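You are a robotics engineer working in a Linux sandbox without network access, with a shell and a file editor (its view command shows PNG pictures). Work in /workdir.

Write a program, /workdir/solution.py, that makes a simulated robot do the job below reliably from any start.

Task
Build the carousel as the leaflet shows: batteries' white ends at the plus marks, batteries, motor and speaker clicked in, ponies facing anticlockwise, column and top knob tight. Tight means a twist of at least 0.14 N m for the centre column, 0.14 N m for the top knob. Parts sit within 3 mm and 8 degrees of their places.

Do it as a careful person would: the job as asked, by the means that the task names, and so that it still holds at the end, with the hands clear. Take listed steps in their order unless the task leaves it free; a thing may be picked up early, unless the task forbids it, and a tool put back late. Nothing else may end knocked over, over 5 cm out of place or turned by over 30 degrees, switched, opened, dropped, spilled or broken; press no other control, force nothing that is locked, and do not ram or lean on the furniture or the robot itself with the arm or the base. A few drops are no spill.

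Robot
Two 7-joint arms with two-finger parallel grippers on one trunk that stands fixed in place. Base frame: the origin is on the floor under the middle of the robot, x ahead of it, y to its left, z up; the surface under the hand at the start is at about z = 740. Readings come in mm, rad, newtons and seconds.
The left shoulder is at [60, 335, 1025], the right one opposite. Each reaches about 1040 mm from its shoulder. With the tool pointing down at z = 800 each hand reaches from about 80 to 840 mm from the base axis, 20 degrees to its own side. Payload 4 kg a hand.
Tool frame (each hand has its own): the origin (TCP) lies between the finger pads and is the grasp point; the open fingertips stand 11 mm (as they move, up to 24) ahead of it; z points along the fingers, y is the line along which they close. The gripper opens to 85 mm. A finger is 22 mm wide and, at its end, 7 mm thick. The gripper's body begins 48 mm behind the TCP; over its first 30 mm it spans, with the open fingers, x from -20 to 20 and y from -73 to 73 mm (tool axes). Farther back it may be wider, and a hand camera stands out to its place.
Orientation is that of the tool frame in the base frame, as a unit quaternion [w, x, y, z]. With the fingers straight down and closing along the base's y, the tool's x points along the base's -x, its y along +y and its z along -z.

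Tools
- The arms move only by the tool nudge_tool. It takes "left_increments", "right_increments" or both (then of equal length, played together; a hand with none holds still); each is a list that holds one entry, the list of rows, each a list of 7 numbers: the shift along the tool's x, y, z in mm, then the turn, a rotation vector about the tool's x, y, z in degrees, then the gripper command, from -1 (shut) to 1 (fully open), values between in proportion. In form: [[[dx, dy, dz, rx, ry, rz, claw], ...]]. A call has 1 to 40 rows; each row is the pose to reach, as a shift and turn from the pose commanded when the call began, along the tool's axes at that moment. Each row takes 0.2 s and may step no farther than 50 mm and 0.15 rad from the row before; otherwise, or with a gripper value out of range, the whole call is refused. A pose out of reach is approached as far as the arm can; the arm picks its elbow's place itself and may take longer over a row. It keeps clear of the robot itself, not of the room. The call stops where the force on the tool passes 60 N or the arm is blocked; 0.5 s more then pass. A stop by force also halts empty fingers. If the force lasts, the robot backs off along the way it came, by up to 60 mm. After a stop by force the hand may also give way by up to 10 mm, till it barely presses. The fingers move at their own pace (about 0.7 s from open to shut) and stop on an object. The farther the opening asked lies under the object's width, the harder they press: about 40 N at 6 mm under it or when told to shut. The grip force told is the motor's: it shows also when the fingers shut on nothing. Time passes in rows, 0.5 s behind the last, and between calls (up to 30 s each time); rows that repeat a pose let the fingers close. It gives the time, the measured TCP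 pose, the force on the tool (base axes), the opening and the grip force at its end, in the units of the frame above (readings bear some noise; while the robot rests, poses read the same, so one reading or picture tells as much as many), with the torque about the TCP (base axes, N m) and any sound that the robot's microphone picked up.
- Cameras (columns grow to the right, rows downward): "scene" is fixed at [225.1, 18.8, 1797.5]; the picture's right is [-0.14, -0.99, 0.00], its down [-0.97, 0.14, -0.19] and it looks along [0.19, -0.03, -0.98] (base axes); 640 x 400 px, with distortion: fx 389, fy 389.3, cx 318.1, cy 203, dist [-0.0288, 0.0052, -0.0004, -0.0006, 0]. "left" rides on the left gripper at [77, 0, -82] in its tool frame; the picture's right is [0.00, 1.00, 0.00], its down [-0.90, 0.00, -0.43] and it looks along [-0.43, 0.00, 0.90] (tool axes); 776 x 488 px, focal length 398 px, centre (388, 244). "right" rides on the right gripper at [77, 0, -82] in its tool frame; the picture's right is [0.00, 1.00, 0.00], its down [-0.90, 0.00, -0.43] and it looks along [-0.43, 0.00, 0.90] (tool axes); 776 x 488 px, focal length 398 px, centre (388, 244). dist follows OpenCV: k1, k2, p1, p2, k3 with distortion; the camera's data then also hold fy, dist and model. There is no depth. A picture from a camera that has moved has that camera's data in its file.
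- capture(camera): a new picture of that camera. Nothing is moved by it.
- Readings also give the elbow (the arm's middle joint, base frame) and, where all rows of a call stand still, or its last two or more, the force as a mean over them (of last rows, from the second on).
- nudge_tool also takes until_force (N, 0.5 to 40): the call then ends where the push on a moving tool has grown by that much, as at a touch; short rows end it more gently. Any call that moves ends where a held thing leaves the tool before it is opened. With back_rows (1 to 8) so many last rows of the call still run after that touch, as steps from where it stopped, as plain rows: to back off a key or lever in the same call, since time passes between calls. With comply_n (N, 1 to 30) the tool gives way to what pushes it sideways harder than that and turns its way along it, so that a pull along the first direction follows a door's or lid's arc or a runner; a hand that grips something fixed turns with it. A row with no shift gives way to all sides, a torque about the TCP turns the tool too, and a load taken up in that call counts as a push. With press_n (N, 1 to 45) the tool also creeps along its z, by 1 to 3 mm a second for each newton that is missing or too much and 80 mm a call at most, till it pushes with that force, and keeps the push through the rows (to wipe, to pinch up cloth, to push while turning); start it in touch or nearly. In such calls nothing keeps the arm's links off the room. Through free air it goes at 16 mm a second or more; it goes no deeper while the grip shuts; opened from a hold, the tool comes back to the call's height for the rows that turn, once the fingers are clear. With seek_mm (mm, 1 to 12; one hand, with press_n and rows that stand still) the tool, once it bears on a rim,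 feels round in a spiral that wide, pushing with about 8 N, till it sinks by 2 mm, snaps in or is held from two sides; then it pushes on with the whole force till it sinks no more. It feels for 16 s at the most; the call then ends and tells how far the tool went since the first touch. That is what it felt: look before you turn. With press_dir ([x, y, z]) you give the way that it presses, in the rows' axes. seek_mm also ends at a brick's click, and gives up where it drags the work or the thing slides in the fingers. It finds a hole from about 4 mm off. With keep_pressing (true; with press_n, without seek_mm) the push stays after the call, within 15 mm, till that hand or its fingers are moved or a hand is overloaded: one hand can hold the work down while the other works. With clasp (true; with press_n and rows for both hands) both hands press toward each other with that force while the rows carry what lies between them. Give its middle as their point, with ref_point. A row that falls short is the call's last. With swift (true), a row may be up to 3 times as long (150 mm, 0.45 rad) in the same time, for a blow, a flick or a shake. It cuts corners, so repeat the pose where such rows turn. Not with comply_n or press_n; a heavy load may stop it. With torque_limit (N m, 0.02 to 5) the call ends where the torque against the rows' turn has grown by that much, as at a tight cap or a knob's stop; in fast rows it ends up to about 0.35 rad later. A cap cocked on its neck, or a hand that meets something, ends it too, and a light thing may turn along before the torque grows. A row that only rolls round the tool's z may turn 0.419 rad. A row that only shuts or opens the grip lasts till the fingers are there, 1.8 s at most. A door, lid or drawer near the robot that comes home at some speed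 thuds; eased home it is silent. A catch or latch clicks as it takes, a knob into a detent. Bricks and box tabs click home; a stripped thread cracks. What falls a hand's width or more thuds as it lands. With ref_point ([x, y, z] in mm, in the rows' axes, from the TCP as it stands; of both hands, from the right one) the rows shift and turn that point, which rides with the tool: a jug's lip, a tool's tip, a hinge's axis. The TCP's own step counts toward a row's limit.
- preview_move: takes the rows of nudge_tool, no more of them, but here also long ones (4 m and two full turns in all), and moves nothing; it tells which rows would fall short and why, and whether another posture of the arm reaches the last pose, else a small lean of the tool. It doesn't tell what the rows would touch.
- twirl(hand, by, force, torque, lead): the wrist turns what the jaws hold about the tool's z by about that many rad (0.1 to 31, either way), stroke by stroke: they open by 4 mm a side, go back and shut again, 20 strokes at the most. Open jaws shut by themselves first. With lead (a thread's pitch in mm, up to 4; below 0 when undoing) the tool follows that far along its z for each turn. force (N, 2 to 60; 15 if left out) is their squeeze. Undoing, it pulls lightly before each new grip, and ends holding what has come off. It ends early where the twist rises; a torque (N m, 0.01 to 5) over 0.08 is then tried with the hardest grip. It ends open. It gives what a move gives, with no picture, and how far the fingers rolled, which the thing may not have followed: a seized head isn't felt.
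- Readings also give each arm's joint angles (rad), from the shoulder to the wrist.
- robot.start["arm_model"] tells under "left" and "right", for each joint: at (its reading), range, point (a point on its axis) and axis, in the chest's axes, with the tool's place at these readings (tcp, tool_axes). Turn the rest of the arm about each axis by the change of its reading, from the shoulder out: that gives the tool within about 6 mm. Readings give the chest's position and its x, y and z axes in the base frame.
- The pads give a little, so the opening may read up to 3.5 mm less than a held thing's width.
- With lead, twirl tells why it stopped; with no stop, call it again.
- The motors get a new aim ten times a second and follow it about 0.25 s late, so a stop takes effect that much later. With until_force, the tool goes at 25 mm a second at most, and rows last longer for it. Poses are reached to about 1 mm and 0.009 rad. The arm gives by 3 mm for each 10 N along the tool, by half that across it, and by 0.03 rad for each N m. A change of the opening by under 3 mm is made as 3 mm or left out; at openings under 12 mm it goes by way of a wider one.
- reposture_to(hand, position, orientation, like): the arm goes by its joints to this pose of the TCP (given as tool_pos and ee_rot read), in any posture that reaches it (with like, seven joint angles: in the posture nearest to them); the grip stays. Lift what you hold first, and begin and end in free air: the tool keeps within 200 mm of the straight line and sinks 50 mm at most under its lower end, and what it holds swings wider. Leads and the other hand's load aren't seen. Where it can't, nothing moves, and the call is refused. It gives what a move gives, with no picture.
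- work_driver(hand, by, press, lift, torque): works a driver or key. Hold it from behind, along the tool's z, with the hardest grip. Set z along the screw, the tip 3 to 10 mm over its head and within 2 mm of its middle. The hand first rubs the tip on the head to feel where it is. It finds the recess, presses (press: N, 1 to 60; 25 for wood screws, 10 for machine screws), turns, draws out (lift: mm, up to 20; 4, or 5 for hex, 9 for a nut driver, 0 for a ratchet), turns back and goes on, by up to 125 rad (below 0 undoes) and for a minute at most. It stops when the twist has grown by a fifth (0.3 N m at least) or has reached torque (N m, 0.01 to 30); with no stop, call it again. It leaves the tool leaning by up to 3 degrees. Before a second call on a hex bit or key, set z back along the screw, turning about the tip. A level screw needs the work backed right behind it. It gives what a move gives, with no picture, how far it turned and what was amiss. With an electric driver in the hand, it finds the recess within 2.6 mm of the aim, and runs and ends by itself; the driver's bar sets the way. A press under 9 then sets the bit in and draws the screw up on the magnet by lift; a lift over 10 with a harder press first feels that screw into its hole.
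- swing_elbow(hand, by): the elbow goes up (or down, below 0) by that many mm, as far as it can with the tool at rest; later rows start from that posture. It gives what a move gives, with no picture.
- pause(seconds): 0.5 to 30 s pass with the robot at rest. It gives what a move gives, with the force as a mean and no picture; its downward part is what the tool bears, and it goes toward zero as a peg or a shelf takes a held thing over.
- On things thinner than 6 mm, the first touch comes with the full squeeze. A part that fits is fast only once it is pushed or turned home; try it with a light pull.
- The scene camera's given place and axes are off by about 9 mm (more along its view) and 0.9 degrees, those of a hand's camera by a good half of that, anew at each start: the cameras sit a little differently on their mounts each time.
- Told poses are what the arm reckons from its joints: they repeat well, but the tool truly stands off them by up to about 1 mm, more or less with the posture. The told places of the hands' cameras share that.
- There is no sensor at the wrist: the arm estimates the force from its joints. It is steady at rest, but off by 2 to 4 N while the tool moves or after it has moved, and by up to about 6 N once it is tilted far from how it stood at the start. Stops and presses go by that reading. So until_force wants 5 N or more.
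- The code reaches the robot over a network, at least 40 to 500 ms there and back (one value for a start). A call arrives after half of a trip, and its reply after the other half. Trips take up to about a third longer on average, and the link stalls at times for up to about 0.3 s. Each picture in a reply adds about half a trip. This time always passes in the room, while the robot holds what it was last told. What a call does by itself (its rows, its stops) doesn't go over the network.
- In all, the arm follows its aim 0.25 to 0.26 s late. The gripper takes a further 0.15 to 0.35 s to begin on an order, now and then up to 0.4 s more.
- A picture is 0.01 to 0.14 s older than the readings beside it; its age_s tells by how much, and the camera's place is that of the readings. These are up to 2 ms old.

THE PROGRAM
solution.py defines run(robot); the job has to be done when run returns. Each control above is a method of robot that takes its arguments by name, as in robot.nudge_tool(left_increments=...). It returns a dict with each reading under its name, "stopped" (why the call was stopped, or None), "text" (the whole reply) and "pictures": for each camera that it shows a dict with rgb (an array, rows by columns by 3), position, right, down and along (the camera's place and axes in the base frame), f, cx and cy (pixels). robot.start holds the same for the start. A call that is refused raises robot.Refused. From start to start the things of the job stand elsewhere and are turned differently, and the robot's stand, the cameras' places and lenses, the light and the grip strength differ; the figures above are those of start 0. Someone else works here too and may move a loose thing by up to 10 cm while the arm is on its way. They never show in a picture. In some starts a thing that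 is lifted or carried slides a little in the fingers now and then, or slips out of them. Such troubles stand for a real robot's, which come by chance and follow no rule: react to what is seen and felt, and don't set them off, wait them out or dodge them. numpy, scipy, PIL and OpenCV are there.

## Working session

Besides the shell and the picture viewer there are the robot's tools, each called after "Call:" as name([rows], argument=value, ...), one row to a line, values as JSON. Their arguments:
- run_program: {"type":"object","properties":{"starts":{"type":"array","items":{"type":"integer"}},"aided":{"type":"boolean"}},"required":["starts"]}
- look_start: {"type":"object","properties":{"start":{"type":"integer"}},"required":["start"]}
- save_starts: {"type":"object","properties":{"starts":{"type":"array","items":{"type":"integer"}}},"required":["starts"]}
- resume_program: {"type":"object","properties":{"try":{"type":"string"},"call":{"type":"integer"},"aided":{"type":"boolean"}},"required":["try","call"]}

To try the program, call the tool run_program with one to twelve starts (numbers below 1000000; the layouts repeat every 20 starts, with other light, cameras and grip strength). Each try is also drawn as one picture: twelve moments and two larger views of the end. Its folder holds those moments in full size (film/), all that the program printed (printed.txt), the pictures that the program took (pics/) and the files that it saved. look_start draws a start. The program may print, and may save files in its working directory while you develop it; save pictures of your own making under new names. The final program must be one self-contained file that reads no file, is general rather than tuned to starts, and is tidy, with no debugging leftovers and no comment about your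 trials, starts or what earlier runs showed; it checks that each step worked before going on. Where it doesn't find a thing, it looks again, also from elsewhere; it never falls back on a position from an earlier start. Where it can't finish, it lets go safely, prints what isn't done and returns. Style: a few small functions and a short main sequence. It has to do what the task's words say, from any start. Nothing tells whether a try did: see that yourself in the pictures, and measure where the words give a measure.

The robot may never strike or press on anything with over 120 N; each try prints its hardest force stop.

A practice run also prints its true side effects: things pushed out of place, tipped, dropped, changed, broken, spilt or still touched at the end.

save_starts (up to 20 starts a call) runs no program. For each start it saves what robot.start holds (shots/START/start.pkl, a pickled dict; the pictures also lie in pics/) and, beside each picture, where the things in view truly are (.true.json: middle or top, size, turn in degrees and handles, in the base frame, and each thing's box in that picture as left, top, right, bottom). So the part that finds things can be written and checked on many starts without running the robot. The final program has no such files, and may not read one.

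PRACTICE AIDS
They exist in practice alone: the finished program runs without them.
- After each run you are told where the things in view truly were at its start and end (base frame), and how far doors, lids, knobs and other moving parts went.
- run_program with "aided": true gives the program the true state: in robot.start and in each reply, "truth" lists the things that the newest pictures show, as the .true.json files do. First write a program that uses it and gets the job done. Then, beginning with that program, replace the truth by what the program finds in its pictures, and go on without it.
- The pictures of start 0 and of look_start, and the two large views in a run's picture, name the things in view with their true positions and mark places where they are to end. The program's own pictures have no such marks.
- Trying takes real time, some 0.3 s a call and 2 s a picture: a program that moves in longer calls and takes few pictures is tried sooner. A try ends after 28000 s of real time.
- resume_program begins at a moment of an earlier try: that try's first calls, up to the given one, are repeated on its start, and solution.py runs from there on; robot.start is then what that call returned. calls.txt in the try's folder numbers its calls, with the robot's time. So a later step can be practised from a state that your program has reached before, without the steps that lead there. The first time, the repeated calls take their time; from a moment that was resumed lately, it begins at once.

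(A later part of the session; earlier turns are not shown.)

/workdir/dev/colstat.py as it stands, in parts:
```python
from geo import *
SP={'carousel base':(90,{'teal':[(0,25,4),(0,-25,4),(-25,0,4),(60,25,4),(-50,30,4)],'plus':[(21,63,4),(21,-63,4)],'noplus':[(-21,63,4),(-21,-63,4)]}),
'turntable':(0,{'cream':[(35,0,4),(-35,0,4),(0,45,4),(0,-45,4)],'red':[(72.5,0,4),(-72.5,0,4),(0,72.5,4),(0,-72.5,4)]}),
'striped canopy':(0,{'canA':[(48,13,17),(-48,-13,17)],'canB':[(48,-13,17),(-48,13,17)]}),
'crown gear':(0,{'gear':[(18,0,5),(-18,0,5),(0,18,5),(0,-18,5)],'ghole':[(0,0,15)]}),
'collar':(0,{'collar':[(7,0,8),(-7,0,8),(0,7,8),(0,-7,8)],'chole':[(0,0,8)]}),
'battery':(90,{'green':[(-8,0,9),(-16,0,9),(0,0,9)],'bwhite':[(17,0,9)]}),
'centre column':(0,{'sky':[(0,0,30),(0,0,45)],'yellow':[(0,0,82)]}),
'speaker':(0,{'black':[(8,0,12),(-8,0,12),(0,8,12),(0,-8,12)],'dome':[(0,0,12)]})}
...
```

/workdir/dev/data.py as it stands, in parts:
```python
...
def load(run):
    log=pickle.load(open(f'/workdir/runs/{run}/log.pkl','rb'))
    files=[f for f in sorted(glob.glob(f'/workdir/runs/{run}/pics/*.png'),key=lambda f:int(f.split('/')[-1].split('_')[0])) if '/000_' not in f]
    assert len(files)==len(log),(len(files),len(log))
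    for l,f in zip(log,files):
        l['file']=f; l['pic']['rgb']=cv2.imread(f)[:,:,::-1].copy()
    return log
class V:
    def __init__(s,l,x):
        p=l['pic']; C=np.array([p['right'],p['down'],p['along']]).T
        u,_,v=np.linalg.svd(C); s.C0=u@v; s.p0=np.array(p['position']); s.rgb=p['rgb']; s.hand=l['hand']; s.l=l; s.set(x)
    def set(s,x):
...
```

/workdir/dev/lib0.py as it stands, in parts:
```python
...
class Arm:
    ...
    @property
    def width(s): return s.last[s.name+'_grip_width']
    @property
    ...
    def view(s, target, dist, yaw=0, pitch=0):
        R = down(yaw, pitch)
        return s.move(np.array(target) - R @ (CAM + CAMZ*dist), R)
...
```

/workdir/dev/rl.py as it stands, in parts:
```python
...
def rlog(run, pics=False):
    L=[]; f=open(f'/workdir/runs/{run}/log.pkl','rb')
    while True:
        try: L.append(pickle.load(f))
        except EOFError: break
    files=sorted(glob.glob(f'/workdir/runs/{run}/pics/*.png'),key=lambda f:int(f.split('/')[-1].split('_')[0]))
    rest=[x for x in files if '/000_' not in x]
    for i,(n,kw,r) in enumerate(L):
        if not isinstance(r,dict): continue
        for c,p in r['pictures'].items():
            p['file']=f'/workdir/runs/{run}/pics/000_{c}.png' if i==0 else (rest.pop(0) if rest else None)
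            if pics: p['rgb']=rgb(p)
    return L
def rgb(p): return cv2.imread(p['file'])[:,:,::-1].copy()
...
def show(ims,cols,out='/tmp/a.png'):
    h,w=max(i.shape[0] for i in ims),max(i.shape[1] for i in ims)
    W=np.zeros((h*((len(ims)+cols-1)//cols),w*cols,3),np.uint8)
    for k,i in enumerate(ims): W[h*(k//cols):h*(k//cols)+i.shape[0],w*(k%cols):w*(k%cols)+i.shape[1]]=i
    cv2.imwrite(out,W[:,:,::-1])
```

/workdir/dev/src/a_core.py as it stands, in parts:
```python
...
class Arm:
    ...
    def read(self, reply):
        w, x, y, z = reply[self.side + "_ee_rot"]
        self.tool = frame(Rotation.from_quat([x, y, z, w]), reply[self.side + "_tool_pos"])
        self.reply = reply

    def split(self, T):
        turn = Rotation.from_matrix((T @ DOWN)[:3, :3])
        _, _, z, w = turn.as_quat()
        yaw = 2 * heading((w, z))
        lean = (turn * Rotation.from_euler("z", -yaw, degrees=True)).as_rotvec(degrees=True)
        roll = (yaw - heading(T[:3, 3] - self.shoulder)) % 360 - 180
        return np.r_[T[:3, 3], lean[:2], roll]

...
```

View /tmp/a.png

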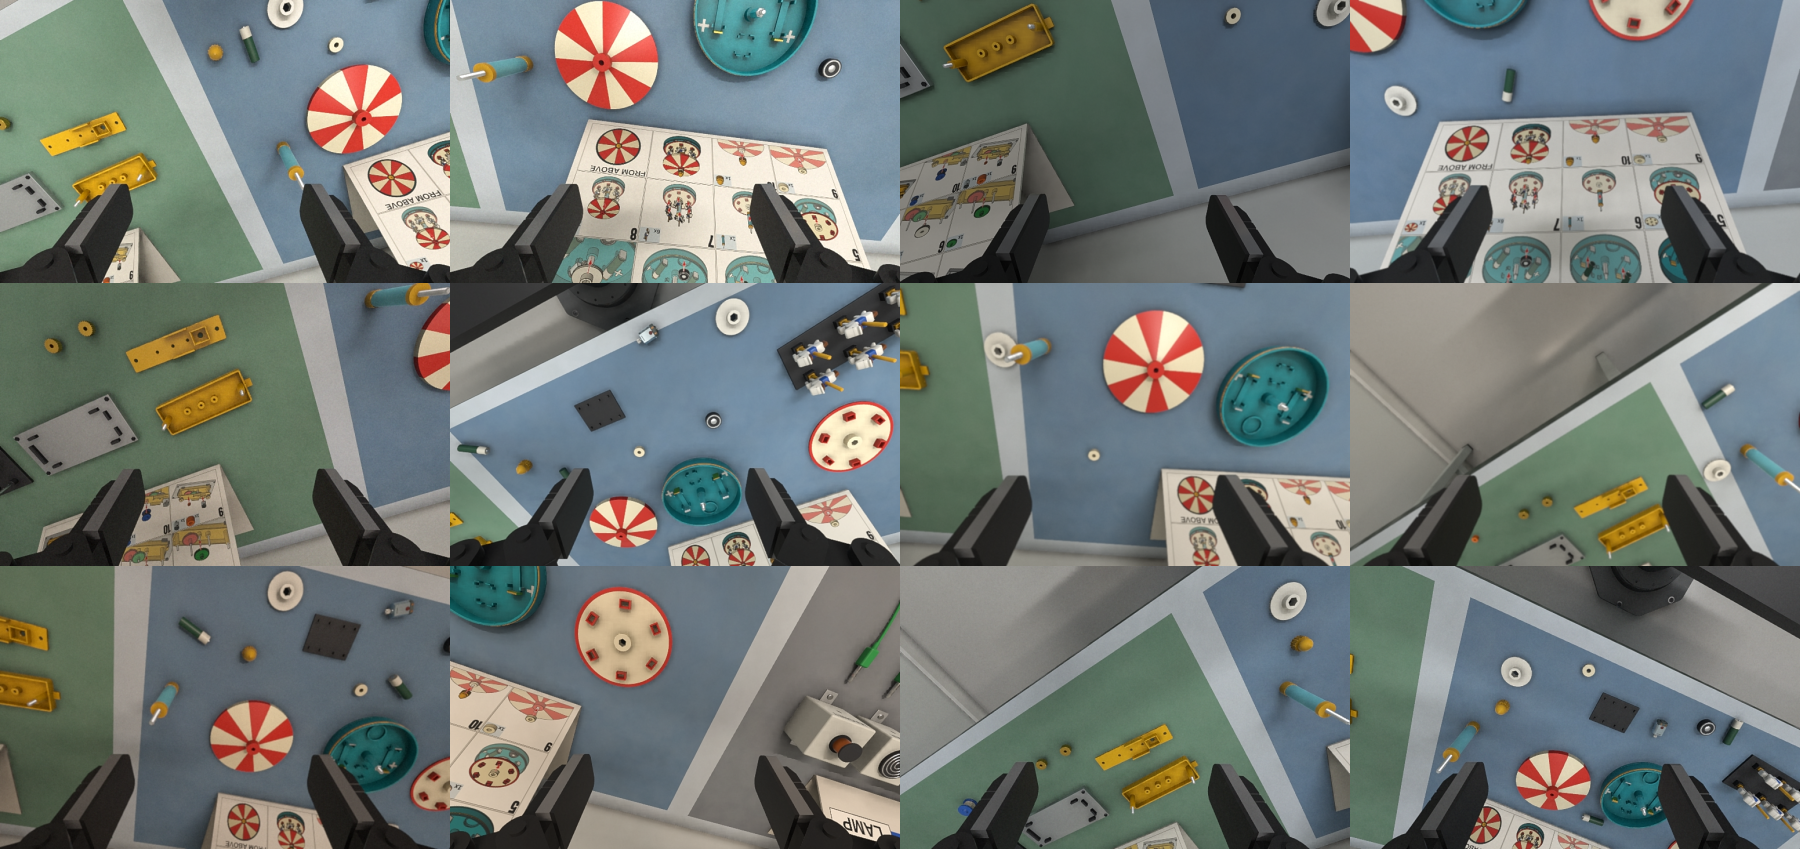

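```bash
cd /workdir/dev
cat > src/a_geom.py <<'EOF'
"""Builds the toy carousel with two arms, guided by the hand cameras.

Lengths are in mm, angles in degrees and forces in N. Poses are 4 x 4 matrices in the robot's base frame.
Each part has its origin at the middle of its underside, with z up.
"""
from dataclasses import dataclass, field, replace
from itertools import product

import cv2
import numpy as np
from numpy.linalg import inv, norm
from scipy.spatial.transform import Rotation

TABLE = 740.0


class Trouble(Exception):
    """A step did not work out."""


# ---------------------------------------------------------------- poses

def frame(rotation, place=(0, 0, 0)):
    T = np.eye(4)
    T[:3, :3], T[:3, 3] = rotation.as_matrix(), place
    return T


def pose(x=0.0, y=0.0, z=0.0, yaw=0.0, pitch=0.0, roll=0.0):
    return frame(Rotation.from_euler("ZYX", [yaw, pitch, roll], degrees=True), (x, y, z))


def from_step(step):
    """The pose for a shift and a rotation vector."""
    return frame(Rotation.from_rotvec(step[3:], degrees=True), step[:3])


def to_step(T):
    return np.r_[T[:3, 3], Rotation.from_matrix(T[:3, :3]).as_rotvec(degrees=True)]


def apply(T, points):
    return np.asarray(points) @ T[:3, :3].T + T[:3, 3]


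def unit(v):
    return v / np.maximum(norm(v, axis=-1, keepdims=True), 1e-9)


def heading(v):
    return np.degrees(np.arctan2(v[1], v[0]))


def yaw_of(T):
    return heading(T[:2, 0])


def tilt_of(T):
    return np.degrees(np.arccos(np.clip(T[2, 2], -1, 1)))


def apart(A, B):
    """The level distance between two poses."""
    return norm(A[:2, 3] - B[:2, 3])


DOWN = pose(pitch=180)
CAMERA = pose(76.8, 0.1, -81.9, pitch=-25.45) @ pose(yaw=90)


EOF
cat > src/b_models.py <<'EOF'
# ---------------------------------------------------------------- shapes
# A curve is an array of samples: point, tangent, the way it faces (zero: all ways), radius of a rod round it.
# A solid is the array of the corners of a convex body.

def curve(points, tangents, facing=0.0, radius=0.0):
    zero = np.zeros_like(points, float)
    return np.c_[points, zero + tangents, zero + facing, zero[:, 0] + radius]


def ring(r, z, n=24, face=0, x=0.0, start=0.5):
    """An anticlockwise circle; with face 1 only its near half counts, with -1 only its far half."""
    a = np.radians(start + np.arange(n) * 360 / n)
    out = np.c_[np.cos(a), np.sin(a), 0 * a]
    return curve(out * r + [x, 0, z], np.cross([0, 0, 1], out), out * face)


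def line(a, b, n=4, radius=0.0, facing=0.0):
    a, b = np.array(a, float), np.array(b, float)
    return curve(np.linspace(a, b, n + 2)[1:-1], unit(b - a), facing, radius)


def rod(a, b, radius, n=8):
    """Both outlines of a cylinder."""
    return np.vstack([line(a, b, n, radius), line(b, a, n, radius)])


def polygon(corners, z, face=0, pitch=2.0):
    corners = np.c_[corners, np.full(len(corners), z)]
    return np.vstack([line(a, b, max(1, int(norm(b - a) / pitch) - 1), facing=face * np.cross(unit(b - a), [0, 0, 1]))
                      for a, b in zip(corners, np.roll(corners, -1, axis=0))])


def oblong(x0, x1, half, z, face=0, pitch=2.0):
    return polygon([(x0, -half), (x1, -half), (x1, half), (x0, half)], z, face, pitch)


def hexagon(flats, z, start=0):
    return polygon(ring(flats / 3 ** 0.5, z, 6, start=start)[:, :2], z, pitch=1.2)


def patch(xs, ys, zs):
    return curve(np.array(list(product(xs, ys, zs)), float), 0.0)


def halo(r, height, n=12):
    """Points that are seen just outside an upright drum."""
    return np.vstack([ring(r, 0, n, 1), ring(r, height, n, -1)])


def moved(samples, *poses):
    return np.vstack([np.c_[apply(T, samples[:, :3]), samples[:, 3:6] @ T[:3, :3].T,
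                            samples[:, 6:9] @ T[:3, :3].T, samples[:, 9:]] for T in poses])


def drum(r, z0, z1):
    n = max(8, int(r / 2))
    return np.vstack([ring(r, z0, n), ring(r, z1, n)])[:, :3]


def block(x0, x1, half, z0, z1):
    return patch((x0, x1), (-half, half), (z0, z1))[:, :3]


def edges(*groups):
    """Joins curves, each with the change of colour from its outer (right) side to its inner side."""
    return np.vstack([np.c_[samples, np.tile(unit(np.array(change, float)), (len(samples), 1))]
                      for change, samples in groups])


# ---------------------------------------------------------------- the kit
# Colours are told against the blue mat: log(red / green), log(blue / green), log(brightness), then their spreads.

COLOURS = {
    "mat": (0.0, 0.0, -0.1, 0.07, 0.07, 0.35),
    "teal": (-0.8, -0.09, -0.4, 0.3, 0.1, 0.5),
    "white": (0.2, -0.21, 0.45, 0.08, 0.07, 0.35),
    "cream": (0.23, -0.3, 0.5, 0.1, 0.08, 0.35),
    "silver": (0.15, -0.14, 0.3, 0.08, 0.07, 0.45),
    "black": (0.16, -0.13, -0.8, 0.1, 0.09, 0.4),
    "red": (1.15, -0.28, -0.3, 0.4, 0.13, 0.5),
    "green": (-0.15, -0.34, -0.5, 0.15, 0.1, 0.3),
    "yellow": (0.55, -1.15, -0.15, 0.15, 0.35, 0.45),
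    "sky": (-0.2, -0.08, 0.2, 0.09, 0.06, 0.4),
    "blue": (-0.35, 0.45, -0.1, 0.2, 0.2, 0.5),
    "brown": (0.7, -0.55, -0.5, 0.2, 0.2, 0.5),
    "steel": (0.07, -0.09, 0.1, 0.1, 0.07, 0.55),
    "dot": (0.7, -0.2, -0.2, 0.3, 0.13, 0.7),
}
LIGHTER, DARKER, REDDER, YELLOWER, ANY = (1, 1, 1), (-1, -1, -1), (1, 0, 0), (1, 0.3, -1.3), (0, 0, 0)
TO_RED, FROM_RED = (0, -1, -1), (0, 1, 1)
SIXTHS = [pose(yaw=60 * k) for k in range(6)]
BAYS = [pose(y=43), pose(y=-43)]
PLUSES = [pose(21, 63, 4.2), pose(21, -63, 4.2)]


@dataclass(eq=False)
class Kind:
    """What a thing looks like. The first three groups of spots hardly depend on how it is turned."""
    name: str
    spots: list
    solids: list
    edges: np.ndarray = None
    period: int = 0
    grid: float = 2.0
    count: int = 1
    width: float = 0.0
    tips: float = 0.0
    round_grip: bool = True

    @property
    def radius(self):
        return norm(np.vstack(self.solids)[:, :2], axis=1).max()

    @property
    def height(self):
        return np.vstack(self.solids)[:, 2].max()


def plus_outline():
    arm = np.vstack([line((2, -2, 0), (8, -2, 0), 3), line((8, -2, 0), (8, 2, 0), 1), line((8, 2, 0), (2, 2, 0), 3)])
    return moved(arm, *[pose(yaw=90 * k) for k in range(4)])


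BASE = Kind(
    "base",
    [("teal", ring(40, 10, 7)), ("teal", halo(74, 24, 24)), ("not teal", halo(85, 26, 24)),
     ("not teal", moved(ring(4, 0, 4, start=0), *PLUSES)), ("teal", moved(ring(8, 0, 4, start=45), *PLUSES))],
    [drum(80, 0, 26), drum(6, 0, 56)],
    edges((REDDER, moved(plus_outline(), *PLUSES)), (REDDER, hexagon(10, 44, 30)),
          (REDDER, moved(np.vstack([oblong(-28.5, -26.3, 6, 19), oblong(26.5, 28.7, 6, 19)]), *BAYS)),
          ((-1, 1, 1), ring(80, 25.7, 80, -1)), (DARKER, ring(77, 25.7, 80)),
          (LIGHTER, ring(16.7, 9, x=-50)), (DARKER, ring(14.55, 9, x=-50))),
    period=360, grid=5)
BATTERY = Kind(
    "battery",
    [("green", ring(2, 7, 3)), ("green", ring(5, 7, 6)), ("green", patch([0], [0], [12])),
     ("green", patch((-21, -14, 6), (-3, 3), [8])), ("white", patch((15, 20), (-3, 3), [9])),
     ("not green", patch((-20, -5), (-12, 12), [7])), ("not white", patch([17], (-12, 12), [7]))],
    [block(-25, 25, 7, 0, 14)],
    edges(((-1, 0, -1), rod((-26, 0, 7), (11, 0, 7), 7, 12)), (LIGHTER, rod((10, 0, 7), (25, 0, 7), 7.1, 5)),
          (LIGHTER, moved(ring(7, 0, 30, 1), pose(10, 0, 7, pitch=90)))),
    period=360, count=2, width=14, tips=3, round_grip=False)
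SPEAKER = Kind(
    "speaker",
    [("black", ring(7.8, 12, 8)), ("silver", ring(2, 13, 4)), ("silver", ring(11.4, 12, 12)),
     ("not black", halo(20, 12))],
    [drum(14, 0, 12)],
    edges((DARKER, ring(14, 11.5, 40, -1)), (DARKER, ring(14, 0, 24, 1)), (LIGHTER, ring(12.5, 12, 32)),
          (DARKER, ring(10.4, 12, 32)), (LIGHTER, ring(5.1, 12.3, 16))),
    width=28, tips=6.5)
MOTOR = Kind(
    "motor",
    [("steel", patch([1], [0], [15])), ("not mat", ring(3.7, 15, 6)), ("not mat", ring(8, 12, 8)),
     ("dot", ring(1, 15, 4, x=-3.75)), ("steel", patch((2, 6, 10), (-4, 4), [15])),
     ("not dot", ring(5, 15, 6, x=-3.75)), ("white", patch((17, 19), [0], [8]))],
    [block(-16, 12.5, 10, 0, 15), block(12.5, 21, 3, 4, 11)],
    edges((TO_RED, ring(2.7, 15, 16, x=-3.75)), (LIGHTER, oblong(-6.7, 12.4, 6.6, 15)),
          (LIGHTER, rod((15, 0, 7.5), (21.5, 0, 7.5), 3, 4))),
    period=360, width=20, tips=5, round_grip=False)
GEAR = Kind(
    "crown gear",
    [("black", ring(2, 15, 4)), ("white", ring(20, 5, 12)), ("not white", halo(29, 5, 16)),
     ("white", ring(7.7, 15, 8))],
    [drum(24.4, 0, 5), drum(9.3, 0, 15)],
    edges((LIGHTER, ring(24.4, 5, 40, -1)), (LIGHTER, ring(9.3, 15)), (DARKER, hexagon(10.5, 15))),
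    period=60, width=18.6, tips=7)
TURNTABLE = Kind(
    "turntable",
    [("cream", ring(32, 4, 7)), ("cream", ring(66, 4, 17)), ("not cream", halo(76, 4, 24)),
     ("red", ring(72.5, 4, 24)), ("red", moved(patch([54], (-6.5, 6.5), [11]), *SIXTHS)),
     ("cream", moved(patch([54], (-17, 17), [6]), *SIXTHS))],
    [drum(75, 0, 14), drum(13, 0, 16)],
    edges(((1, -1, -1), np.vstack([ring(75, 4.2, 80, -1), ring(75, 0, 80, 1)])), (FROM_RED, ring(70, 4.2, 80)),
          (DARKER, hexagon(10.5, 16)), (LIGHTER, ring(13, 16)),
          (TO_RED, moved(np.vstack([oblong(48.1, 59.9, 7.9, 14, -1, 3), oblong(48.1, 59.9, 7.9, 4.2, 1, 3)]), *SIXTHS))),
    period=60, grid=4, width=26, tips=7)
COLUMN = Kind(
    "centre column",
    [("sky", patch([0], [0], (30, 45, 60))), ("yellow", ring(8, 86, 8)), ("yellow", ring(9.5, 5, 8, 1)),
     ("not mat", patch([0], [0], (105, 112, 119))), ("not yellow", ring(15, 88, 12, -1))],
    [drum(11, 0, 87), drum(3, 87, 123)],
    edges((YELLOWER, np.vstack([ring(11, 87, 32, -1), ring(11, 81, 32, 1), ring(11, 0, 32, 1)])),
          ((-1, 0, 1), ring(10, 14, 24, 1)), ((-1, 1, 1), rod((0, 0, 14), (0, 0, 76), 10, 12)),
          (ANY, rod((0, 0, 90), (0, 0, 122), 2.9, 6))),
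    width=21, tips=62)
PONY = Kind(
    "pony",
    [("yellow", patch([0], [0], (68, 75, 82))), ("blue", ring(4.2, 48, 8)), ("not yellow", ring(7, 86, 8, -1)),
     ("white", patch((-11, 9, 15), (-2, 2), [46])), ("brown", patch((-22, -20), [0], [44]))],
    [block(-5, 5, 3, 0, 12), block(-24, 25, 6, 18, 50), block(8, 25, 5, 50, 66), drum(2.5, 12, 84)],
    edges((YELLOWER, np.vstack([ring(2.5, 84, 16, -1), rod((0, 0, 50), (0, 0, 85), 2.5, 12)])),
          ((-1, -1, 0), np.vstack([line((4.2, -6, 49), (4.2, 6, 49)), line((-5.4, 6, 49), (-5.4, -6, 49))]))),
    period=360, count=6, width=5, tips=68)
CANOPY = Kind(
    "canopy",
    [("red", ring(8, 40, 6)), ("not mat", ring(68, 11, 16)), ("not red", halo(81, 10, 24)),
     ("red", moved(patch((35, 65), (-6, 6), [17]), *[pose(yaw=15) @ T for T in SIXTHS])),
     ("cream", moved(patch((35, 65), (-6, 6), [17]), *[pose(yaw=45) @ T for T in SIXTHS]))],
    [drum(75, 0, 18), drum(50, 10, 28), drum(12, 28, 40)],
    edges((ANY, np.vstack([ring(12, 40), ring(75, 10, 60, -1, start=3), ring(75, 0, 60, 1, start=3)])),
          (DARKER, ring(3.4, 40, 12)),
          (TO_RED, moved(line((16, 0, 26.9), (76, 0, 9.7), 9), *SIXTHS)),
          (FROM_RED, moved(line((16, 0, 26.9), (76, 0, 9.7), 9), *[pose(yaw=30) @ T for T in SIXTHS]))),
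    period=60, grid=4, width=24, tips=30)
COLLAR = Kind(
    "collar",
    [("cream", ring(6.8, 8, 8)), ("not cream", halo(14, 8)), ("not cream", ring(1, 8, 3))],
    [drum(10, 0, 8)],
    edges((LIGHTER, ring(10, 8, 40)), (DARKER, ring(3.4, 8, 16))),
    width=20, tips=2)
KNOB = Kind(
    "top knob",
    [("yellow", ring(8.5, 10, 8)), ("not yellow", halo(16, 22)), ("yellow", patch([0], [0], (10, 15, 20, 25)))],
    [drum(11, 0, 13), drum(9, 13, 30)],
    edges((YELLOWER, np.vstack([ring(11, 13, 40, -1), ring(11, 0, 40, 1), rod((0, 0, 0), (0, 0, 13), 11, 5)]))),
    width=22, tips=3)
CELL_REST = Kind(
    "cell rest",
    [("black", ring(12, 4, 5)), ("black", ring(27, 4, 12)), ("not black", ring(53, 2, 16)),
     ("black", oblong(-31, 31, 26, 4, pitch=10)), ("not black", oblong(-41, 41, 36, 2, pitch=12))],
    [block(-36, 36, 31, 0, 8)], period=180, grid=5)
LEAFLET = Kind(
    "leaflet",
    [("not mat", patch([12], [0], [22])), ("not mat", patch([12], [0], [22])), ("not mat", patch([12], [0], [22])),
     ("white", line((3, -215, 5), (3, 215, 5), 24)), ("not white", line((-8, -215, 0), (-8, 215, 0), 24)),
     ("white", patch([10], (-204, 204), [20])), ("not white", patch([3], (-220, 220), [5]))],
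    [block(x, 270 - x, 212, 0, 2 * x + 30) for x in range(0, 135, 15)], period=360, grid=6)
PARTS = [BASE, TURNTABLE, CANOPY, PONY, COLUMN, GEAR, BATTERY, SPEAKER, KNOB, COLLAR, MOTOR]


EOF
cat > src/c_vision.py <<'EOF'
# ---------------------------------------------------------------- seeing

def colour_features(rgb):
    logs = np.log(rgb + 8)
    return np.dstack([logs[..., 0] - logs[..., 1], logs[..., 2] - logs[..., 1], logs.mean(axis=2)])


def mat_colour(views):
    """The commonest bluish colour in these pictures."""
    samples = np.vstack([colour_features(view.rgb[::6, ::6]).reshape(-1, 3) for view in views])
    colour = np.median(samples[norm(samples[:, :2] - (-0.17, 0.12), axis=1) < 0.14], axis=0)
    for _ in range(5):
        colour = np.median(samples[norm(samples[:, :2] - colour[:2], axis=1) < 0.06], axis=0)
    return colour


def finger_solids(opening):
    """The pads and the links behind them, in the tool's frame."""
    y, tip = opening / 2, 24.2 - max(0.0, opening - 25) ** 2 / 280
    pad = patch((-11, 0, 11), (y, y + 7), (tip, tip - 38))[:, :3]
    back = patch((-8, 8), [y + 12.5], (tip - 6, tip - 38))[:, :3]
    links = [(x, *yz) for x in (-18, 0, 18) for yz in ((y, tip - 37), (y + 16, tip - 37), (y + 32, tip - 42),
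                                                        (48 + 0.6 * y, -42), (64 + 0.3 * y, -62), (5, -62))]
    return [np.array(solid) * (1, side, 1) for solid in (np.vstack([pad, back]), links) for side in (1, -1)]


class View:
    """A picture of a hand camera."""

    def __init__(self, arm, picture):
        axes = np.array([picture["right"], picture["down"], picture["along"]]).T
        self.arm, self.focal = arm, picture["f"]
        self.told = frame(Rotation.from_matrix(axes), picture["position"])
        self.tool = self.told @ inv(CAMERA)
        self.rgb = cv2.GaussianBlur(picture["rgb"].astype(np.float32), (0, 0), 0.6)
        self.size = np.array(self.rgb.shape[1::-1])
        self.clear = np.zeros(self.rgb.shape[:2], np.uint8)
        self.clear[4:-4, 4:-4] = 1
        self.maps = {}
        self.hide(finger_solids(arm.width), self.tool)

    @property
    def camera(self):
        return self.told @ self.arm.mount

    def project(self, points):
        q = apply(inv(self.camera), points)
        return q[..., :2] / np.maximum(q[..., 2:], 5.0) * self.focal + (self.size - 1) / 2

    def hide(self, solids, T):
        for solid in solids:
            hull = cv2.convexHull(self.project(apply(T, solid)).round().astype(np.int32))
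            cv2.fillConvexPoly(self.clear, hull, 0)
            cv2.polylines(self.clear, [hull], True, 0, 4)

    def cells(self, pixels):
        column, row = np.moveaxis(np.clip(pixels + 0.5, 0, self.size - 1).astype(int), -1, 0)
        return row, column

    def faces(self, points, facing):
        return (unit(self.camera[:3, 3] - points) * facing).sum(-1) >= 0.03 * norm(facing, axis=-1)

    def likeness(self, colour, cells):
        """How well these pixels match the colour, from 0 to 1."""
        if colour.startswith("not "):
            return 1 - self.likeness(colour[4:], cells)
        if colour not in self.maps:
            if "features" not in self.maps:
                self.maps["features"] = colour_features(self.rgb) - self.arm.mat
            mean, spread = np.float32(COLOURS[colour]).reshape(2, 3)
            distance = (((self.maps["features"] - mean) / spread) ** 2) @ np.ones(3, np.float32)
            self.maps[colour] = (1 / (1 + (distance / 3) ** 3)).astype(np.float16)
        return self.maps[colour][cells].astype(np.float32)


def spot_match(view, colour, spots, places):
    """How well one group of spots matches at each place (x, y, z, yaw), and which share of it is in sight."""
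    turn = np.exp(1j * np.radians(places[:, 3:]))

    def turned(v):
        flat = (v[:, 0] + 1j * v[:, 1]) * turn
        return np.stack([flat.real, flat.imag, np.broadcast_to(v[:, 2], flat.shape)], axis=-1)

    points = turned(spots[:, :3]) + places[:, None, :3]
    counts = view.faces(places[:, None, :3], turned(spots[:, 6:9])) if spots[:, 6:9].any() else np.ones(points.shape[:2])
    cells = view.cells(view.project(points))
    seen = view.clear[cells] * counts
    match = ((view.likeness(colour, cells) * seen).sum(1) + 0.05) / (seen.sum(1) + 0.1)
    return match, (seen.sum(1) + 0.01) / (counts.sum(1) + 0.01)


def rate(view, spots, places, floor=0.0):
    """Scores places from 0 to 1, dropping those at which a group of spots matches under the floor."""
    total, sight = np.zeros(len(places)), np.zeros(len(places))
    for colour, group in spots:
        match, seen = spot_match(view, colour, group, places)
        keep = match >= floor
        places, total, sight = places[keep], (total + np.log(match))[keep], (sight + seen)[keep]
    return places, np.exp(total / len(spots) ** 0.5) * np.minimum(1, 0.2 + sight / len(spots))


def best_of(places, scores, number):
    order = np.argsort(-scores)[:number]
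    return places[order], scores[order]


def polish(view, kind, place):
    """The middle of the best-scoring places near this one."""
    for scale in (1.0, 0.5, 0.25):
        shifts = np.arange(-2, 3) * scale * kind.grid / 2
        turns = np.degrees(shifts / kind.radius) * 1.5 if kind.period else [0]
        places, scores = rate(view, kind.spots, place + np.array(list(product(shifts, shifts, [0], turns))))
        place = np.average(places, axis=0, weights=np.exp(40 * (scores - scores.max())))
    return scores.max(), pose(*place)


def detect(view, kind, centre, span, z=TABLE):
    """The likeliest poses of a kind within a square round the centre, best first, each with its score."""
    steps = np.arange(-span, span + 1, kind.grid)
    x, y = np.meshgrid(centre[0] + steps, centre[1] + steps)
    places = np.c_[x.ravel(), y.ravel(), np.full(x.size, z), np.zeros(x.size)]
    places = places[view.clear[view.cells(view.project(places[:, :3] + kind.spots[0][1][:, :3].mean(0)))] > 0]
    places, scores = best_of(*rate(view, kind.spots[:3], places, 0.25), 3000)
    turns = np.arange(0, kind.period or 1, min(15, 1.5 * np.degrees(kind.grid / kind.radius)))
    places = (places[:, None] + np.outer(turns, (0, 0, 0, 1))).reshape(-1, 4)
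    places, scores = best_of(*rate(view, kind.spots[3:] + kind.spots[:3], places, 0.1), 3000)
    found = []
    while len(places) and len(found) < kind.count + 2 and scores[0] > 0.1:
        found.append(polish(view, kind, places[0]))
        others = norm(places[:, :2] - places[0, :2], axis=1) > 0.55 * kind.radius + 4
        places, scores = places[others], scores[others]
    return sorted(found, key=lambda hit: -hit[0])


EOF
cat > tv.py <<'EOF'
from rl import *
import json, time, sys, types
for f in ('a_geom','b_models','c_vision'): exec(open(f'/workdir/dev/src/{f}.py').read())
NAMES={'carousel base':('base',90),'crown gear':('crown gear',0),'turntable':('turntable',0),'pony':('pony',0),'striped canopy':('canopy',0),'collar':('collar',0),'battery':('battery',90),'carousel motor':('motor',-90),'speaker':('speaker',0),'centre column':('centre column',0),'top knob':('top knob',0)}
def tpose(t):
    n,o=NAMES[t['name']]; T=pose(t['centre'][0],t['centre'][1],t['foot_top_z'][0],t['yaw']+o)
    return n,(T@pose(-2.7) if n=='motor' else T)
def views_of(run):
    L=rlog(run); arms={s:types.SimpleNamespace(side=s,mount=np.eye(4),width=85,mat=None) for s in ('left','right')}; V=[]; truth=[]
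    for i,(n,kw,r) in enumerate(L):
        if not isinstance(r,dict): continue
        for s in arms:
            if s+'_grip_width' in r: arms[s].width=r[s+'_grip_width']
        for t in r.get('truth',[]):
            if t['name'] in NAMES:
                k,T=tpose(t)
                if not any(k==k2 and apart(T,T2)<3 for k2,T2 in truth): truth.append((k,T))
        if n=='capture' and kw['camera']!='scene':
            p=r['pictures'][kw['camera']]; p['rgb']=rgb(p); v=View(arms[kw['camera']],p); v.i=i; V.append(v)
    for s,a in arms.items(): a.mat=mat_colour([v for v in V if v.arm is a][:6])
    return V,truth,arms
def crop(v,kind,T,what='spots',size=220,E=None):
    P=v.project(apply(T,np.vstack(kind.solids))); c=(P.min(0)+P.max(0))/2; half=(P.max(0)-P.min(0)).max()*0.62+4; sc=size/2/half
    im=cv2.warpAffine(v.rgb,np.array([[sc,0,-(c[0]-half)*sc],[0,sc,-(c[1]-half)*sc]]),(size,size),flags=cv2.INTER_CUBIC); im=np.clip(im*1.2,0,255).astype(np.uint8)
    groups=kind.spots if what=='spots' else [('e',kind.edges)] if what=='edges' else []
    for col,S in groups:
        S=moved(S,T)
        if what=='spots': Q=v.project(S[:,:3])[v.faces(T[:3,3],S[:,6:9])]
        else: Q=outline(v,S)[0]; Q=Q[v.faces(S[:,:3],S[:,6:9])&(v.clear[v.cells(Q)]>0)]
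        for q in Q: cv2.circle(im,tuple(int(round(u)) for u in (q-c+half)*sc),1,(0,255,0) if col.startswith('not') else (255,0,255),-1)
    return im
def label(im,t): cv2.putText(im,t,(2,12),0,0.42,(255,255,0),1); return im
EOF
cat > t_det.py <<'EOF'
from tv import *
kinds=[k for k in PARTS if len(sys.argv)<3 or k.name.split()[-1] in sys.argv[2:]]
stat={k.name:dict(best=[],false=[],groups=[],feat={},t=0,err=[]) for k in kinds}; ims=[]
for s in eval(sys.argv[1]):
    V,truth,arms=views_of(s if isinstance(s,str) else f'009_start{s}')
    V=[v for v in V if v.tool[2,3]>1000][:12]
    for k in kinds:
        S=stat[k.name]; t0=time.time(); hits=[(sc,T,v) for v in V for sc,T in detect(v,k,v.camera[:2,3],420)]; S['t']+=time.time()-t0
        tr=[T for n,T in truth if n==k.name]
        for T0 in tr:
            h=[x for x in hits if apart(x[1],T0)<16]
            if not h: S['best'].append((0,None)); print('missed',s,k.name,T0[:2,3]); continue
            sc,T,v=max(h,key=lambda x:x[0]); S['best'].append((sc,label(crop(v,k,T,size=150),f'{s} {sc:.2f}')))
            p=k.period; S['err'].append(abs((yaw_of(T)-yaw_of(T0)+p/2)%p-p/2) if p else 0)
            pl=np.array([[*T[:3,3],yaw_of(T)]]); S['groups'].append([spot_match(v,c,g,pl)[0][0] for c,g in k.spots])
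            for j,(c,g) in enumerate(k.spots):
                g=moved(g,T); g=g[v.faces(T[:3,3],g[:,6:9])]
                if not c.startswith('not'): S['feat'].setdefault((j,c),[]).append(v.maps['features'][v.cells(v.project(g[:,:3]))])
        f=[x for x in hits if all(apart(x[1],T0)>=16 for T0 in tr)]
        if f and len(tr)==k.count: sc,T,v=max(f,key=lambda x:x[0]); S['false'].append((sc,label(crop(v,k,T,size=150),f'F {s} {sc:.2f}')))
for k in kinds:
    S=stat[k.name]; b=sorted(S['best'],key=lambda x:x[0]); f=sorted(S['false'],key=lambda x:-x[0])
    print(k.name,'t%.0f'%S['t'],'true',np.array([x[0] for x in b[:4]]),'false',np.array([x[0] for x in f[:3]]),'groups',np.mean(S['groups'],0),'yawerr',np.sort(S['err'])[-2:])
    if os.environ.get('F'):
      for key,F in S['feat'].items():
        F=np.vstack(F); q=np.percentile(F,[16,50,84],axis=0); print('    ',key,q[1],(q[2]-q[0])/2)
    Z=np.zeros((150,150,3),np.uint8); ims+=([x[1] for x in b if x[1] is not None]+[Z]*3)[:3]+([x[1] for x in f]+[Z]*2)[:2]
show(ims,10)
EOF
time F=1 python t_det.py "range(20,30,2)"
```

```text
missed 22 motor [ 384.39 -182.37]
missed 26 motor [479.49 162.95]
missed 28 motor [407.9 -93.3]
base t26 true [0.7  0.73 0.76 0.76] false [0.57 0.48 0.48] groups [0.96 0.67 0.95 0.92 0.85] yawerr [  8.1  109.31]
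     (0, 'teal') [-0.75 -0.09 -0.35] [0.08 0.01 0.12]
     (1, 'teal') [-0.86 -0.07 -0.79] [0.45 0.03 0.32]
     (4, 'teal') [-0.63 -0.09 -0.55] [0.21 0.02 0.22]
turntable t10 true [0.98 0.98 0.98 0.99] false [0.47 0.45 0.43] groups [0.99 0.98 0.99 0.99 0.99 1.  ] yawerr [0.56 0.79]
     (0, 'cream') [ 0.24 -0.29  0.49] [0.01 0.02 0.06]
     (1, 'cream') [ 0.24 -0.29  0.47] [0.01 0.01 0.07]
     (3, 'red') [ 1.21 -0.25 -0.31] [0.08 0.04 0.07]
     (4, 'red') [ 1.1  -0.29 -0.34] [0.09 0.03 0.14]
     (5, 'cream') [ 0.24 -0.29  0.45] [0.01 0.01 0.06]
canopy t7 true [0.98 0.98 0.98 0.99] false [0.48 0.47 0.46] groups [0.99 1.   0.98 1.   1.  ] yawerr [29.84 29.89]
     (0, 'red') [ 1.35 -0.29 -0.3 ] [0.05 0.02 0.06]
     (3, 'red') [ 1.3  -0.28 -0.33] [0.11 0.04 0.13]
     (4, 'cream') [ 0.23 -0.29  0.53] [0.01 0.01 0.07]
pony t3 true [0.54 0.57 0.59 0.64] false [0.47] groups [0.97 0.51 0.98 0.96 0.95] yawerr [14.79 16.24]
     (0, 'yellow') [ 0.44 -1.15 -0.16] [0.01 0.1  0.08]
     (1, 'blue') [-0.08  0.31 -0.33] [0.29 0.28 0.19]
     (3, 'white') [ 0.2  -0.18  0.38] [0.01 0.01 0.16]
     (4, 'brown') [ 0.57 -0.46 -0.51] [0.02 0.05 0.11]
centre column t2 true [0.73 0.75 0.8  0.87] false [0.48] groups [0.93 0.84 0.79 0.97 0.99] yawerr [0 0]
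     (0, 'sky') [-0.28 -0.08  0.09] [0.02 0.01 0.08]
     (1, 'yellow') [ 0.44 -1.24 -0.1 ] [0.02 0.2  0.12]
     (2, 'yellow') [ 0.43 -1.   -0.39] [0.02 0.21 0.12]
crown gear t11 true [0.72 0.74 0.75 0.86] false [0.76 0.69 0.67] groups [0.94 1.   0.7  0.99] yawerr [21.82 24.53]
     (0, 'black') [ 0.18 -0.18 -0.79] [0.02 0.01 0.28]
     (1, 'white') [ 0.2 -0.2  0.5] [0.   0.01 0.07]
     (3, 'white') [ 0.19 -0.19  0.54] [0.01 0.01 0.07]
battery t7 true [0.91 0.92 0.92 0.93] false [0.74 0.68 0.55] groups [0.97 0.95 0.95 0.97 0.99 0.98 0.97] yawerr [2.09 2.21]
     (0, 'green') [-0.17 -0.34 -0.54] [0.06 0.03 0.1 ]
     (1, 'green') [-0.22 -0.34 -0.64] [0.07 0.02 0.15]
     (2, 'green') [-0.18 -0.34 -0.53] [0.05 0.02 0.08]
     (3, 'green') [-0.21 -0.35 -0.63] [0.04 0.02 0.09]
     (4, 'white') [ 0.2  -0.21  0.46] [0.01 0.01 0.08]
speaker t5 true [0.96 0.96 0.96 0.97] false [0.74 0.72 0.71] groups [0.99 0.99 1.   0.95] yawerr [0 0]
     (0, 'black') [ 0.17 -0.13 -0.66] [0.01 0.01 0.04]
     (1, 'silver') [ 0.17 -0.15  0.31] [0.01 0.01 0.13]
     (2, 'silver') [ 0.16 -0.14  0.37] [0.01 0.01 0.09]
top knob t4 true [0.94] false [0.78] groups [0.92 0.99 0.97] yawerr [0]
     (0, 'yellow') [ 0.43 -1.08 -0.35] [0.01 0.17 0.12]
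     (2, 'yellow') [ 0.43 -1.27 -0.17] [0.   0.03 0.03]
collar t7 true [0.98 0.98 0.98 0.98] false [0.86 0.86 0.83] groups [0.99 0.99 0.97] yawerr [0 0]
     (0, 'cream') [ 0.23 -0.29  0.47] [0.01 0.01 0.08]
motor t26 true [0.   0.   0.   0.76] false [0.67 0.66 0.64] groups [0.91 0.96 0.81 0.98 0.95 0.77 0.96] yawerr [0.23 1.14]
     (0, 'steel') [ 0.13 -0.12  0.45] [0.01 0.01 0.09]
     (3, 'dot') [ 0.52 -0.17 -0.4 ] [0.05 0.02 0.13]
     (4, 'steel') [ 0.13 -0.12  0.41] [0.01 0.01 0.12]
     (6, 'white') [ 0.18 -0.16  0.33] [0.   0.01 0.03]
real	1m51.557s
user	2m23.042s
sys	0m5.307s
```

View /tmp/a.png

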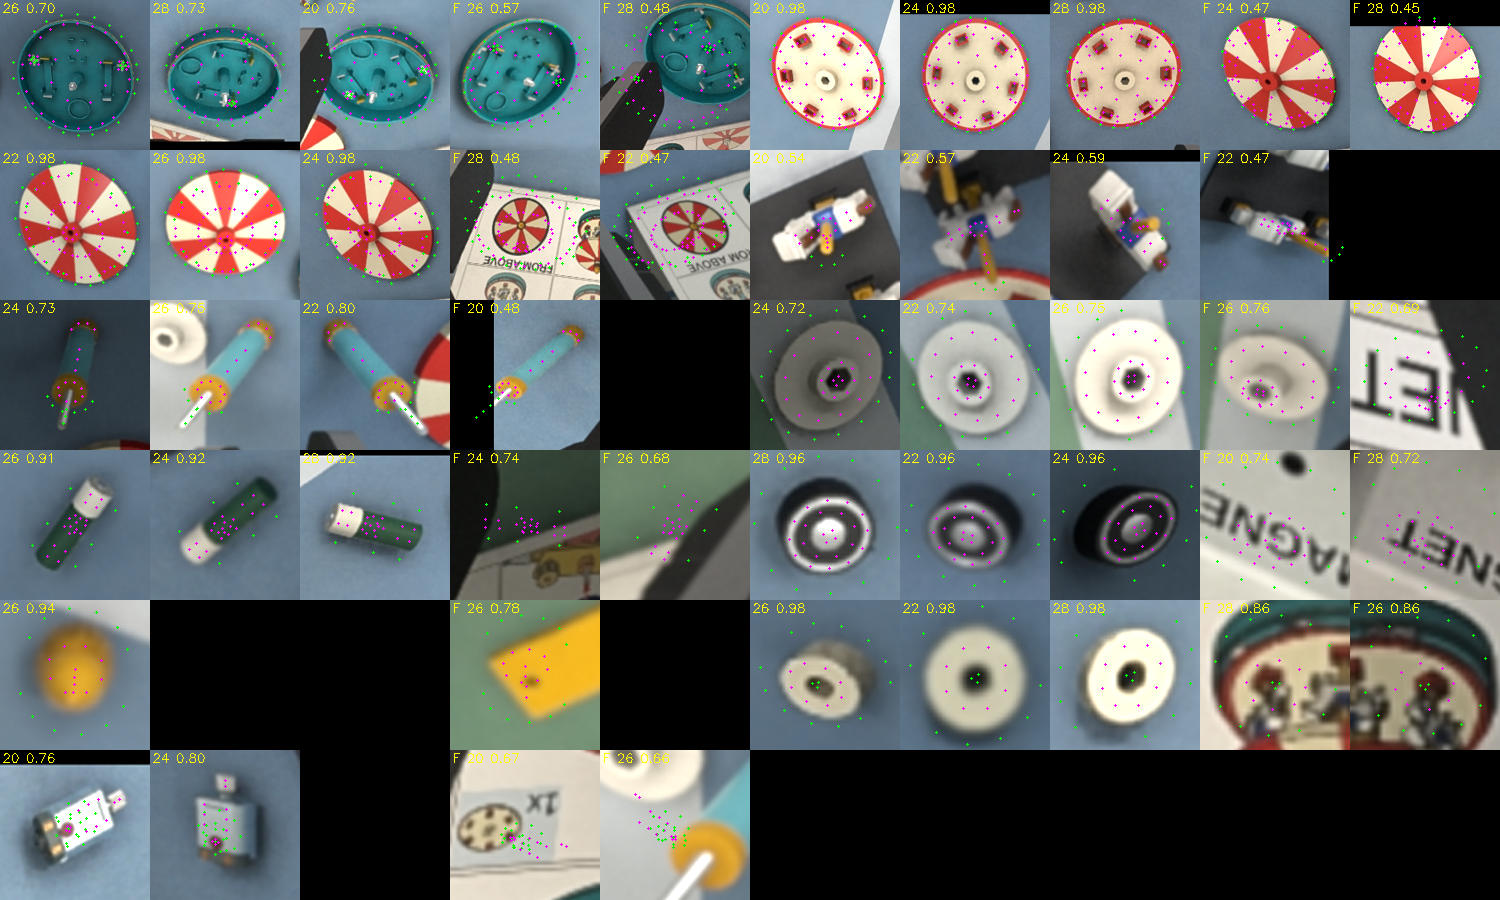

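```bash
cd /workdir/dev
cat > /tmp/v.py <<'EOF'
from tv import *
ims=[]; F=[]
for s in range(20,30):
    V,truth,arms=views_of(f'009_start{s}')
    T=[T for n,T in truth if n=='motor'][0]
    vs=[v for v in V if v.clear[v.cells(v.project(apply(T,np.vstack(MOTOR.solids))))].all()]
    vs.sort(key=lambda v:norm(v.camera[:3,3]-T[:3,3]))
    ims+=[label(crop(v,MOTOR,T,None,120),str(s)) for v in (vs*3)[:3]]
    if s<24:
      for v in V[:6]+V[10:16]: F.append((colour_features(v.rgb[::8,::8])-v.arm.mat).reshape(-1,3))
F=np.vstack(F); H,ex,ey=np.histogram2d(F[:,0],F[:,1],bins=(np.arange(-.5,.5,.02),np.arange(-.7,.3,.02)))
from scipy.ndimage import maximum_filter
for i,j in zip(*np.nonzero((H==maximum_filter(H,3))&(H>500))):
    m=(abs(F[:,0]-ex[i]-.01)<.02)&(abs(F[:,1]-ey[j]-.01)<.02); print(np.median(F[m],0),np.percentile(F[m,2],[5,25,75,95]),m.sum())
import data
log=data.load('003_start0'); X={'right':[0.6,1.8,0.0,-1,1.5,-3.7],'left':[1.4,4.3,2.6,13.9,0.5,5.4]}
def mk(l):
    x=np.array(X[l['hand']]); x[3:]*=0.0573
    return View(types.SimpleNamespace(mount=from_step(x),width=85),l['pic'])
big=[crop(mk(log[i]),PONY,pose(392,86,745,-90),'edges',300) for i in (70,72,73,75)]+[crop(mk(log[i]),MOTOR,pose(396,-77,740,130)@pose(-2.7),'edges',300) for i in (43,44)]
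big+=[crop(mk(log[i]),MOTOR,pose(592,-60,742,180),None,300) for i in (4,7)]
show(ims,10,'/tmp/b.png'); show(big,4,'/tmp/c.png'); cv2.imwrite('/tmp/a.png',np.vstack([cv2.imread('/tmp/b.png'),cv2.imread('/tmp/c.png')]))
EOF
cat >> src/c_vision.py <<'EOF'
def outline(view, samples):
    """Where edge samples lie in the picture, and their outward normals there."""
    points, tangents = samples[:, :3], samples[:, 3:6]
    points = points + unit(np.cross(tangents, view.camera[:3, 3] - points)) * samples[:, 9:10]
    pixels = view.project(points)
    along = unit(view.project(points + 0.1 * tangents) - pixels)
    return pixels, np.c_[-along[:, 1], along[:, 0]]


def find_edges(view, samples, reach):
    """The picture's edges near the samples: their pixels, normals, which were found and which were in sight."""
    pixels, normals = outline(view, samples)
    steps = np.arange(-reach - 1, reach + 1.01, 0.5)
    across = pixels[:, None] + normals[:, None] * steps[:, None]
    along = normals[:, None, ::-1] * (1, -1)
    profile = sum(cv2.remap(view.rgb, np.float32(across + k * along), None, cv2.INTER_CUBIC,
                            borderMode=cv2.BORDER_REPLICATE) for k in (-1, 0, 1)) / 3
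    change, wanted = profile[:, :-2] - profile[:, 2:], samples[:, None, 10:]
    change = np.where(wanted.any(-1), (change * wanted).sum(-1), norm(change, axis=-1))
    before, here, after = change[:, :-2], change[:, 1:-1], change[:, 2:]
    peaks = np.where((here >= before) & (here > after), here * np.exp(-(steps[2:-2] / reach) ** 2), 0)
    best = np.arange(len(samples)), peaks.argmax(1)
    offsets = steps[2:-2][best[1]] + np.clip((before - after) / np.minimum(before - 2 * here + after, -1e-6), -1, 1)[best] / 4
    in_sight = (view.clear[view.cells(pixels)] > 0) & view.faces(samples[:, :3], samples[:, 6:9])
    return pixels + normals * offsets[:, None], normals, in_sight & (peaks[best] > 2), in_sight


def solve(model, spreads, reaches):
    """Fits numbers with these expected spreads so that the model's edges meet those in the pictures.

    model(numbers) gives pairs of a view and edge samples. Returns the numbers and the share of edges that are met.
    """
    spreads = np.array(spreads, float)
    numbers, free = np.zeros(len(spreads)), spreads > 0
    for reach in reaches:
        found = [find_edges(view, samples, reach) for view, samples in model(numbers)]

        def misses(trial):
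            return np.concatenate([((outline(view, samples)[0] - pixels) * normals).sum(1)[met]
                                   for (view, samples), (pixels, normals, met, _) in zip(model(trial), found)])

        miss = left = misses(numbers)
        slopes = np.array([(misses(numbers + 0.01 * e) - miss) / 0.01 for e in np.eye(len(spreads))[free]])
        for _ in range(8):
            weighted = slopes / (1 + (4 * left / reach) ** 2)
            step = -np.linalg.solve(weighted @ slopes.T + np.diag(spreads[free] ** -2),
                                    weighted @ miss + numbers[free] / spreads[free] ** 2)
            left = miss + step @ slopes
        numbers[free] += step
    model(numbers)
    return numbers, (abs(left) < 1).sum() / (sum(f[3].sum() for f in found) + 5)


def refine(views, kind, T, spreads=(20, 20, 0, 0, 0, 30), reaches=(6, 4, 3, 2, 1.5)):
    """The pose near T at which the kind's edges fit best, and the share of them that are met."""
    spreads = np.array(spreads) * (1, 1, 1, 1, 1, kind.period > 0)
    step, share = solve(lambda s: [(view, moved(kind.edges, T @ from_step(s))) for view in views], spreads, reaches)
    return T @ from_step(step), share


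EOF
python - < /tmp/v.py
```

```text
[-0.04 -0.3  -0.13] [-0.3  -0.18 -0.05  0.02] 16266
[-0.    0.    0.01] [-0.15 -0.05  0.05  0.12] 64296
[ 0.15 -0.12  0.08] [-0.7  -0.05  0.36  0.46] 47862
[ 0.19 -0.17  0.16] [-1.08 -0.07  0.29  0.5 ] 35369
[ 0.24 -0.29  0.48] [0.29 0.42 0.55 0.61] 5665
```

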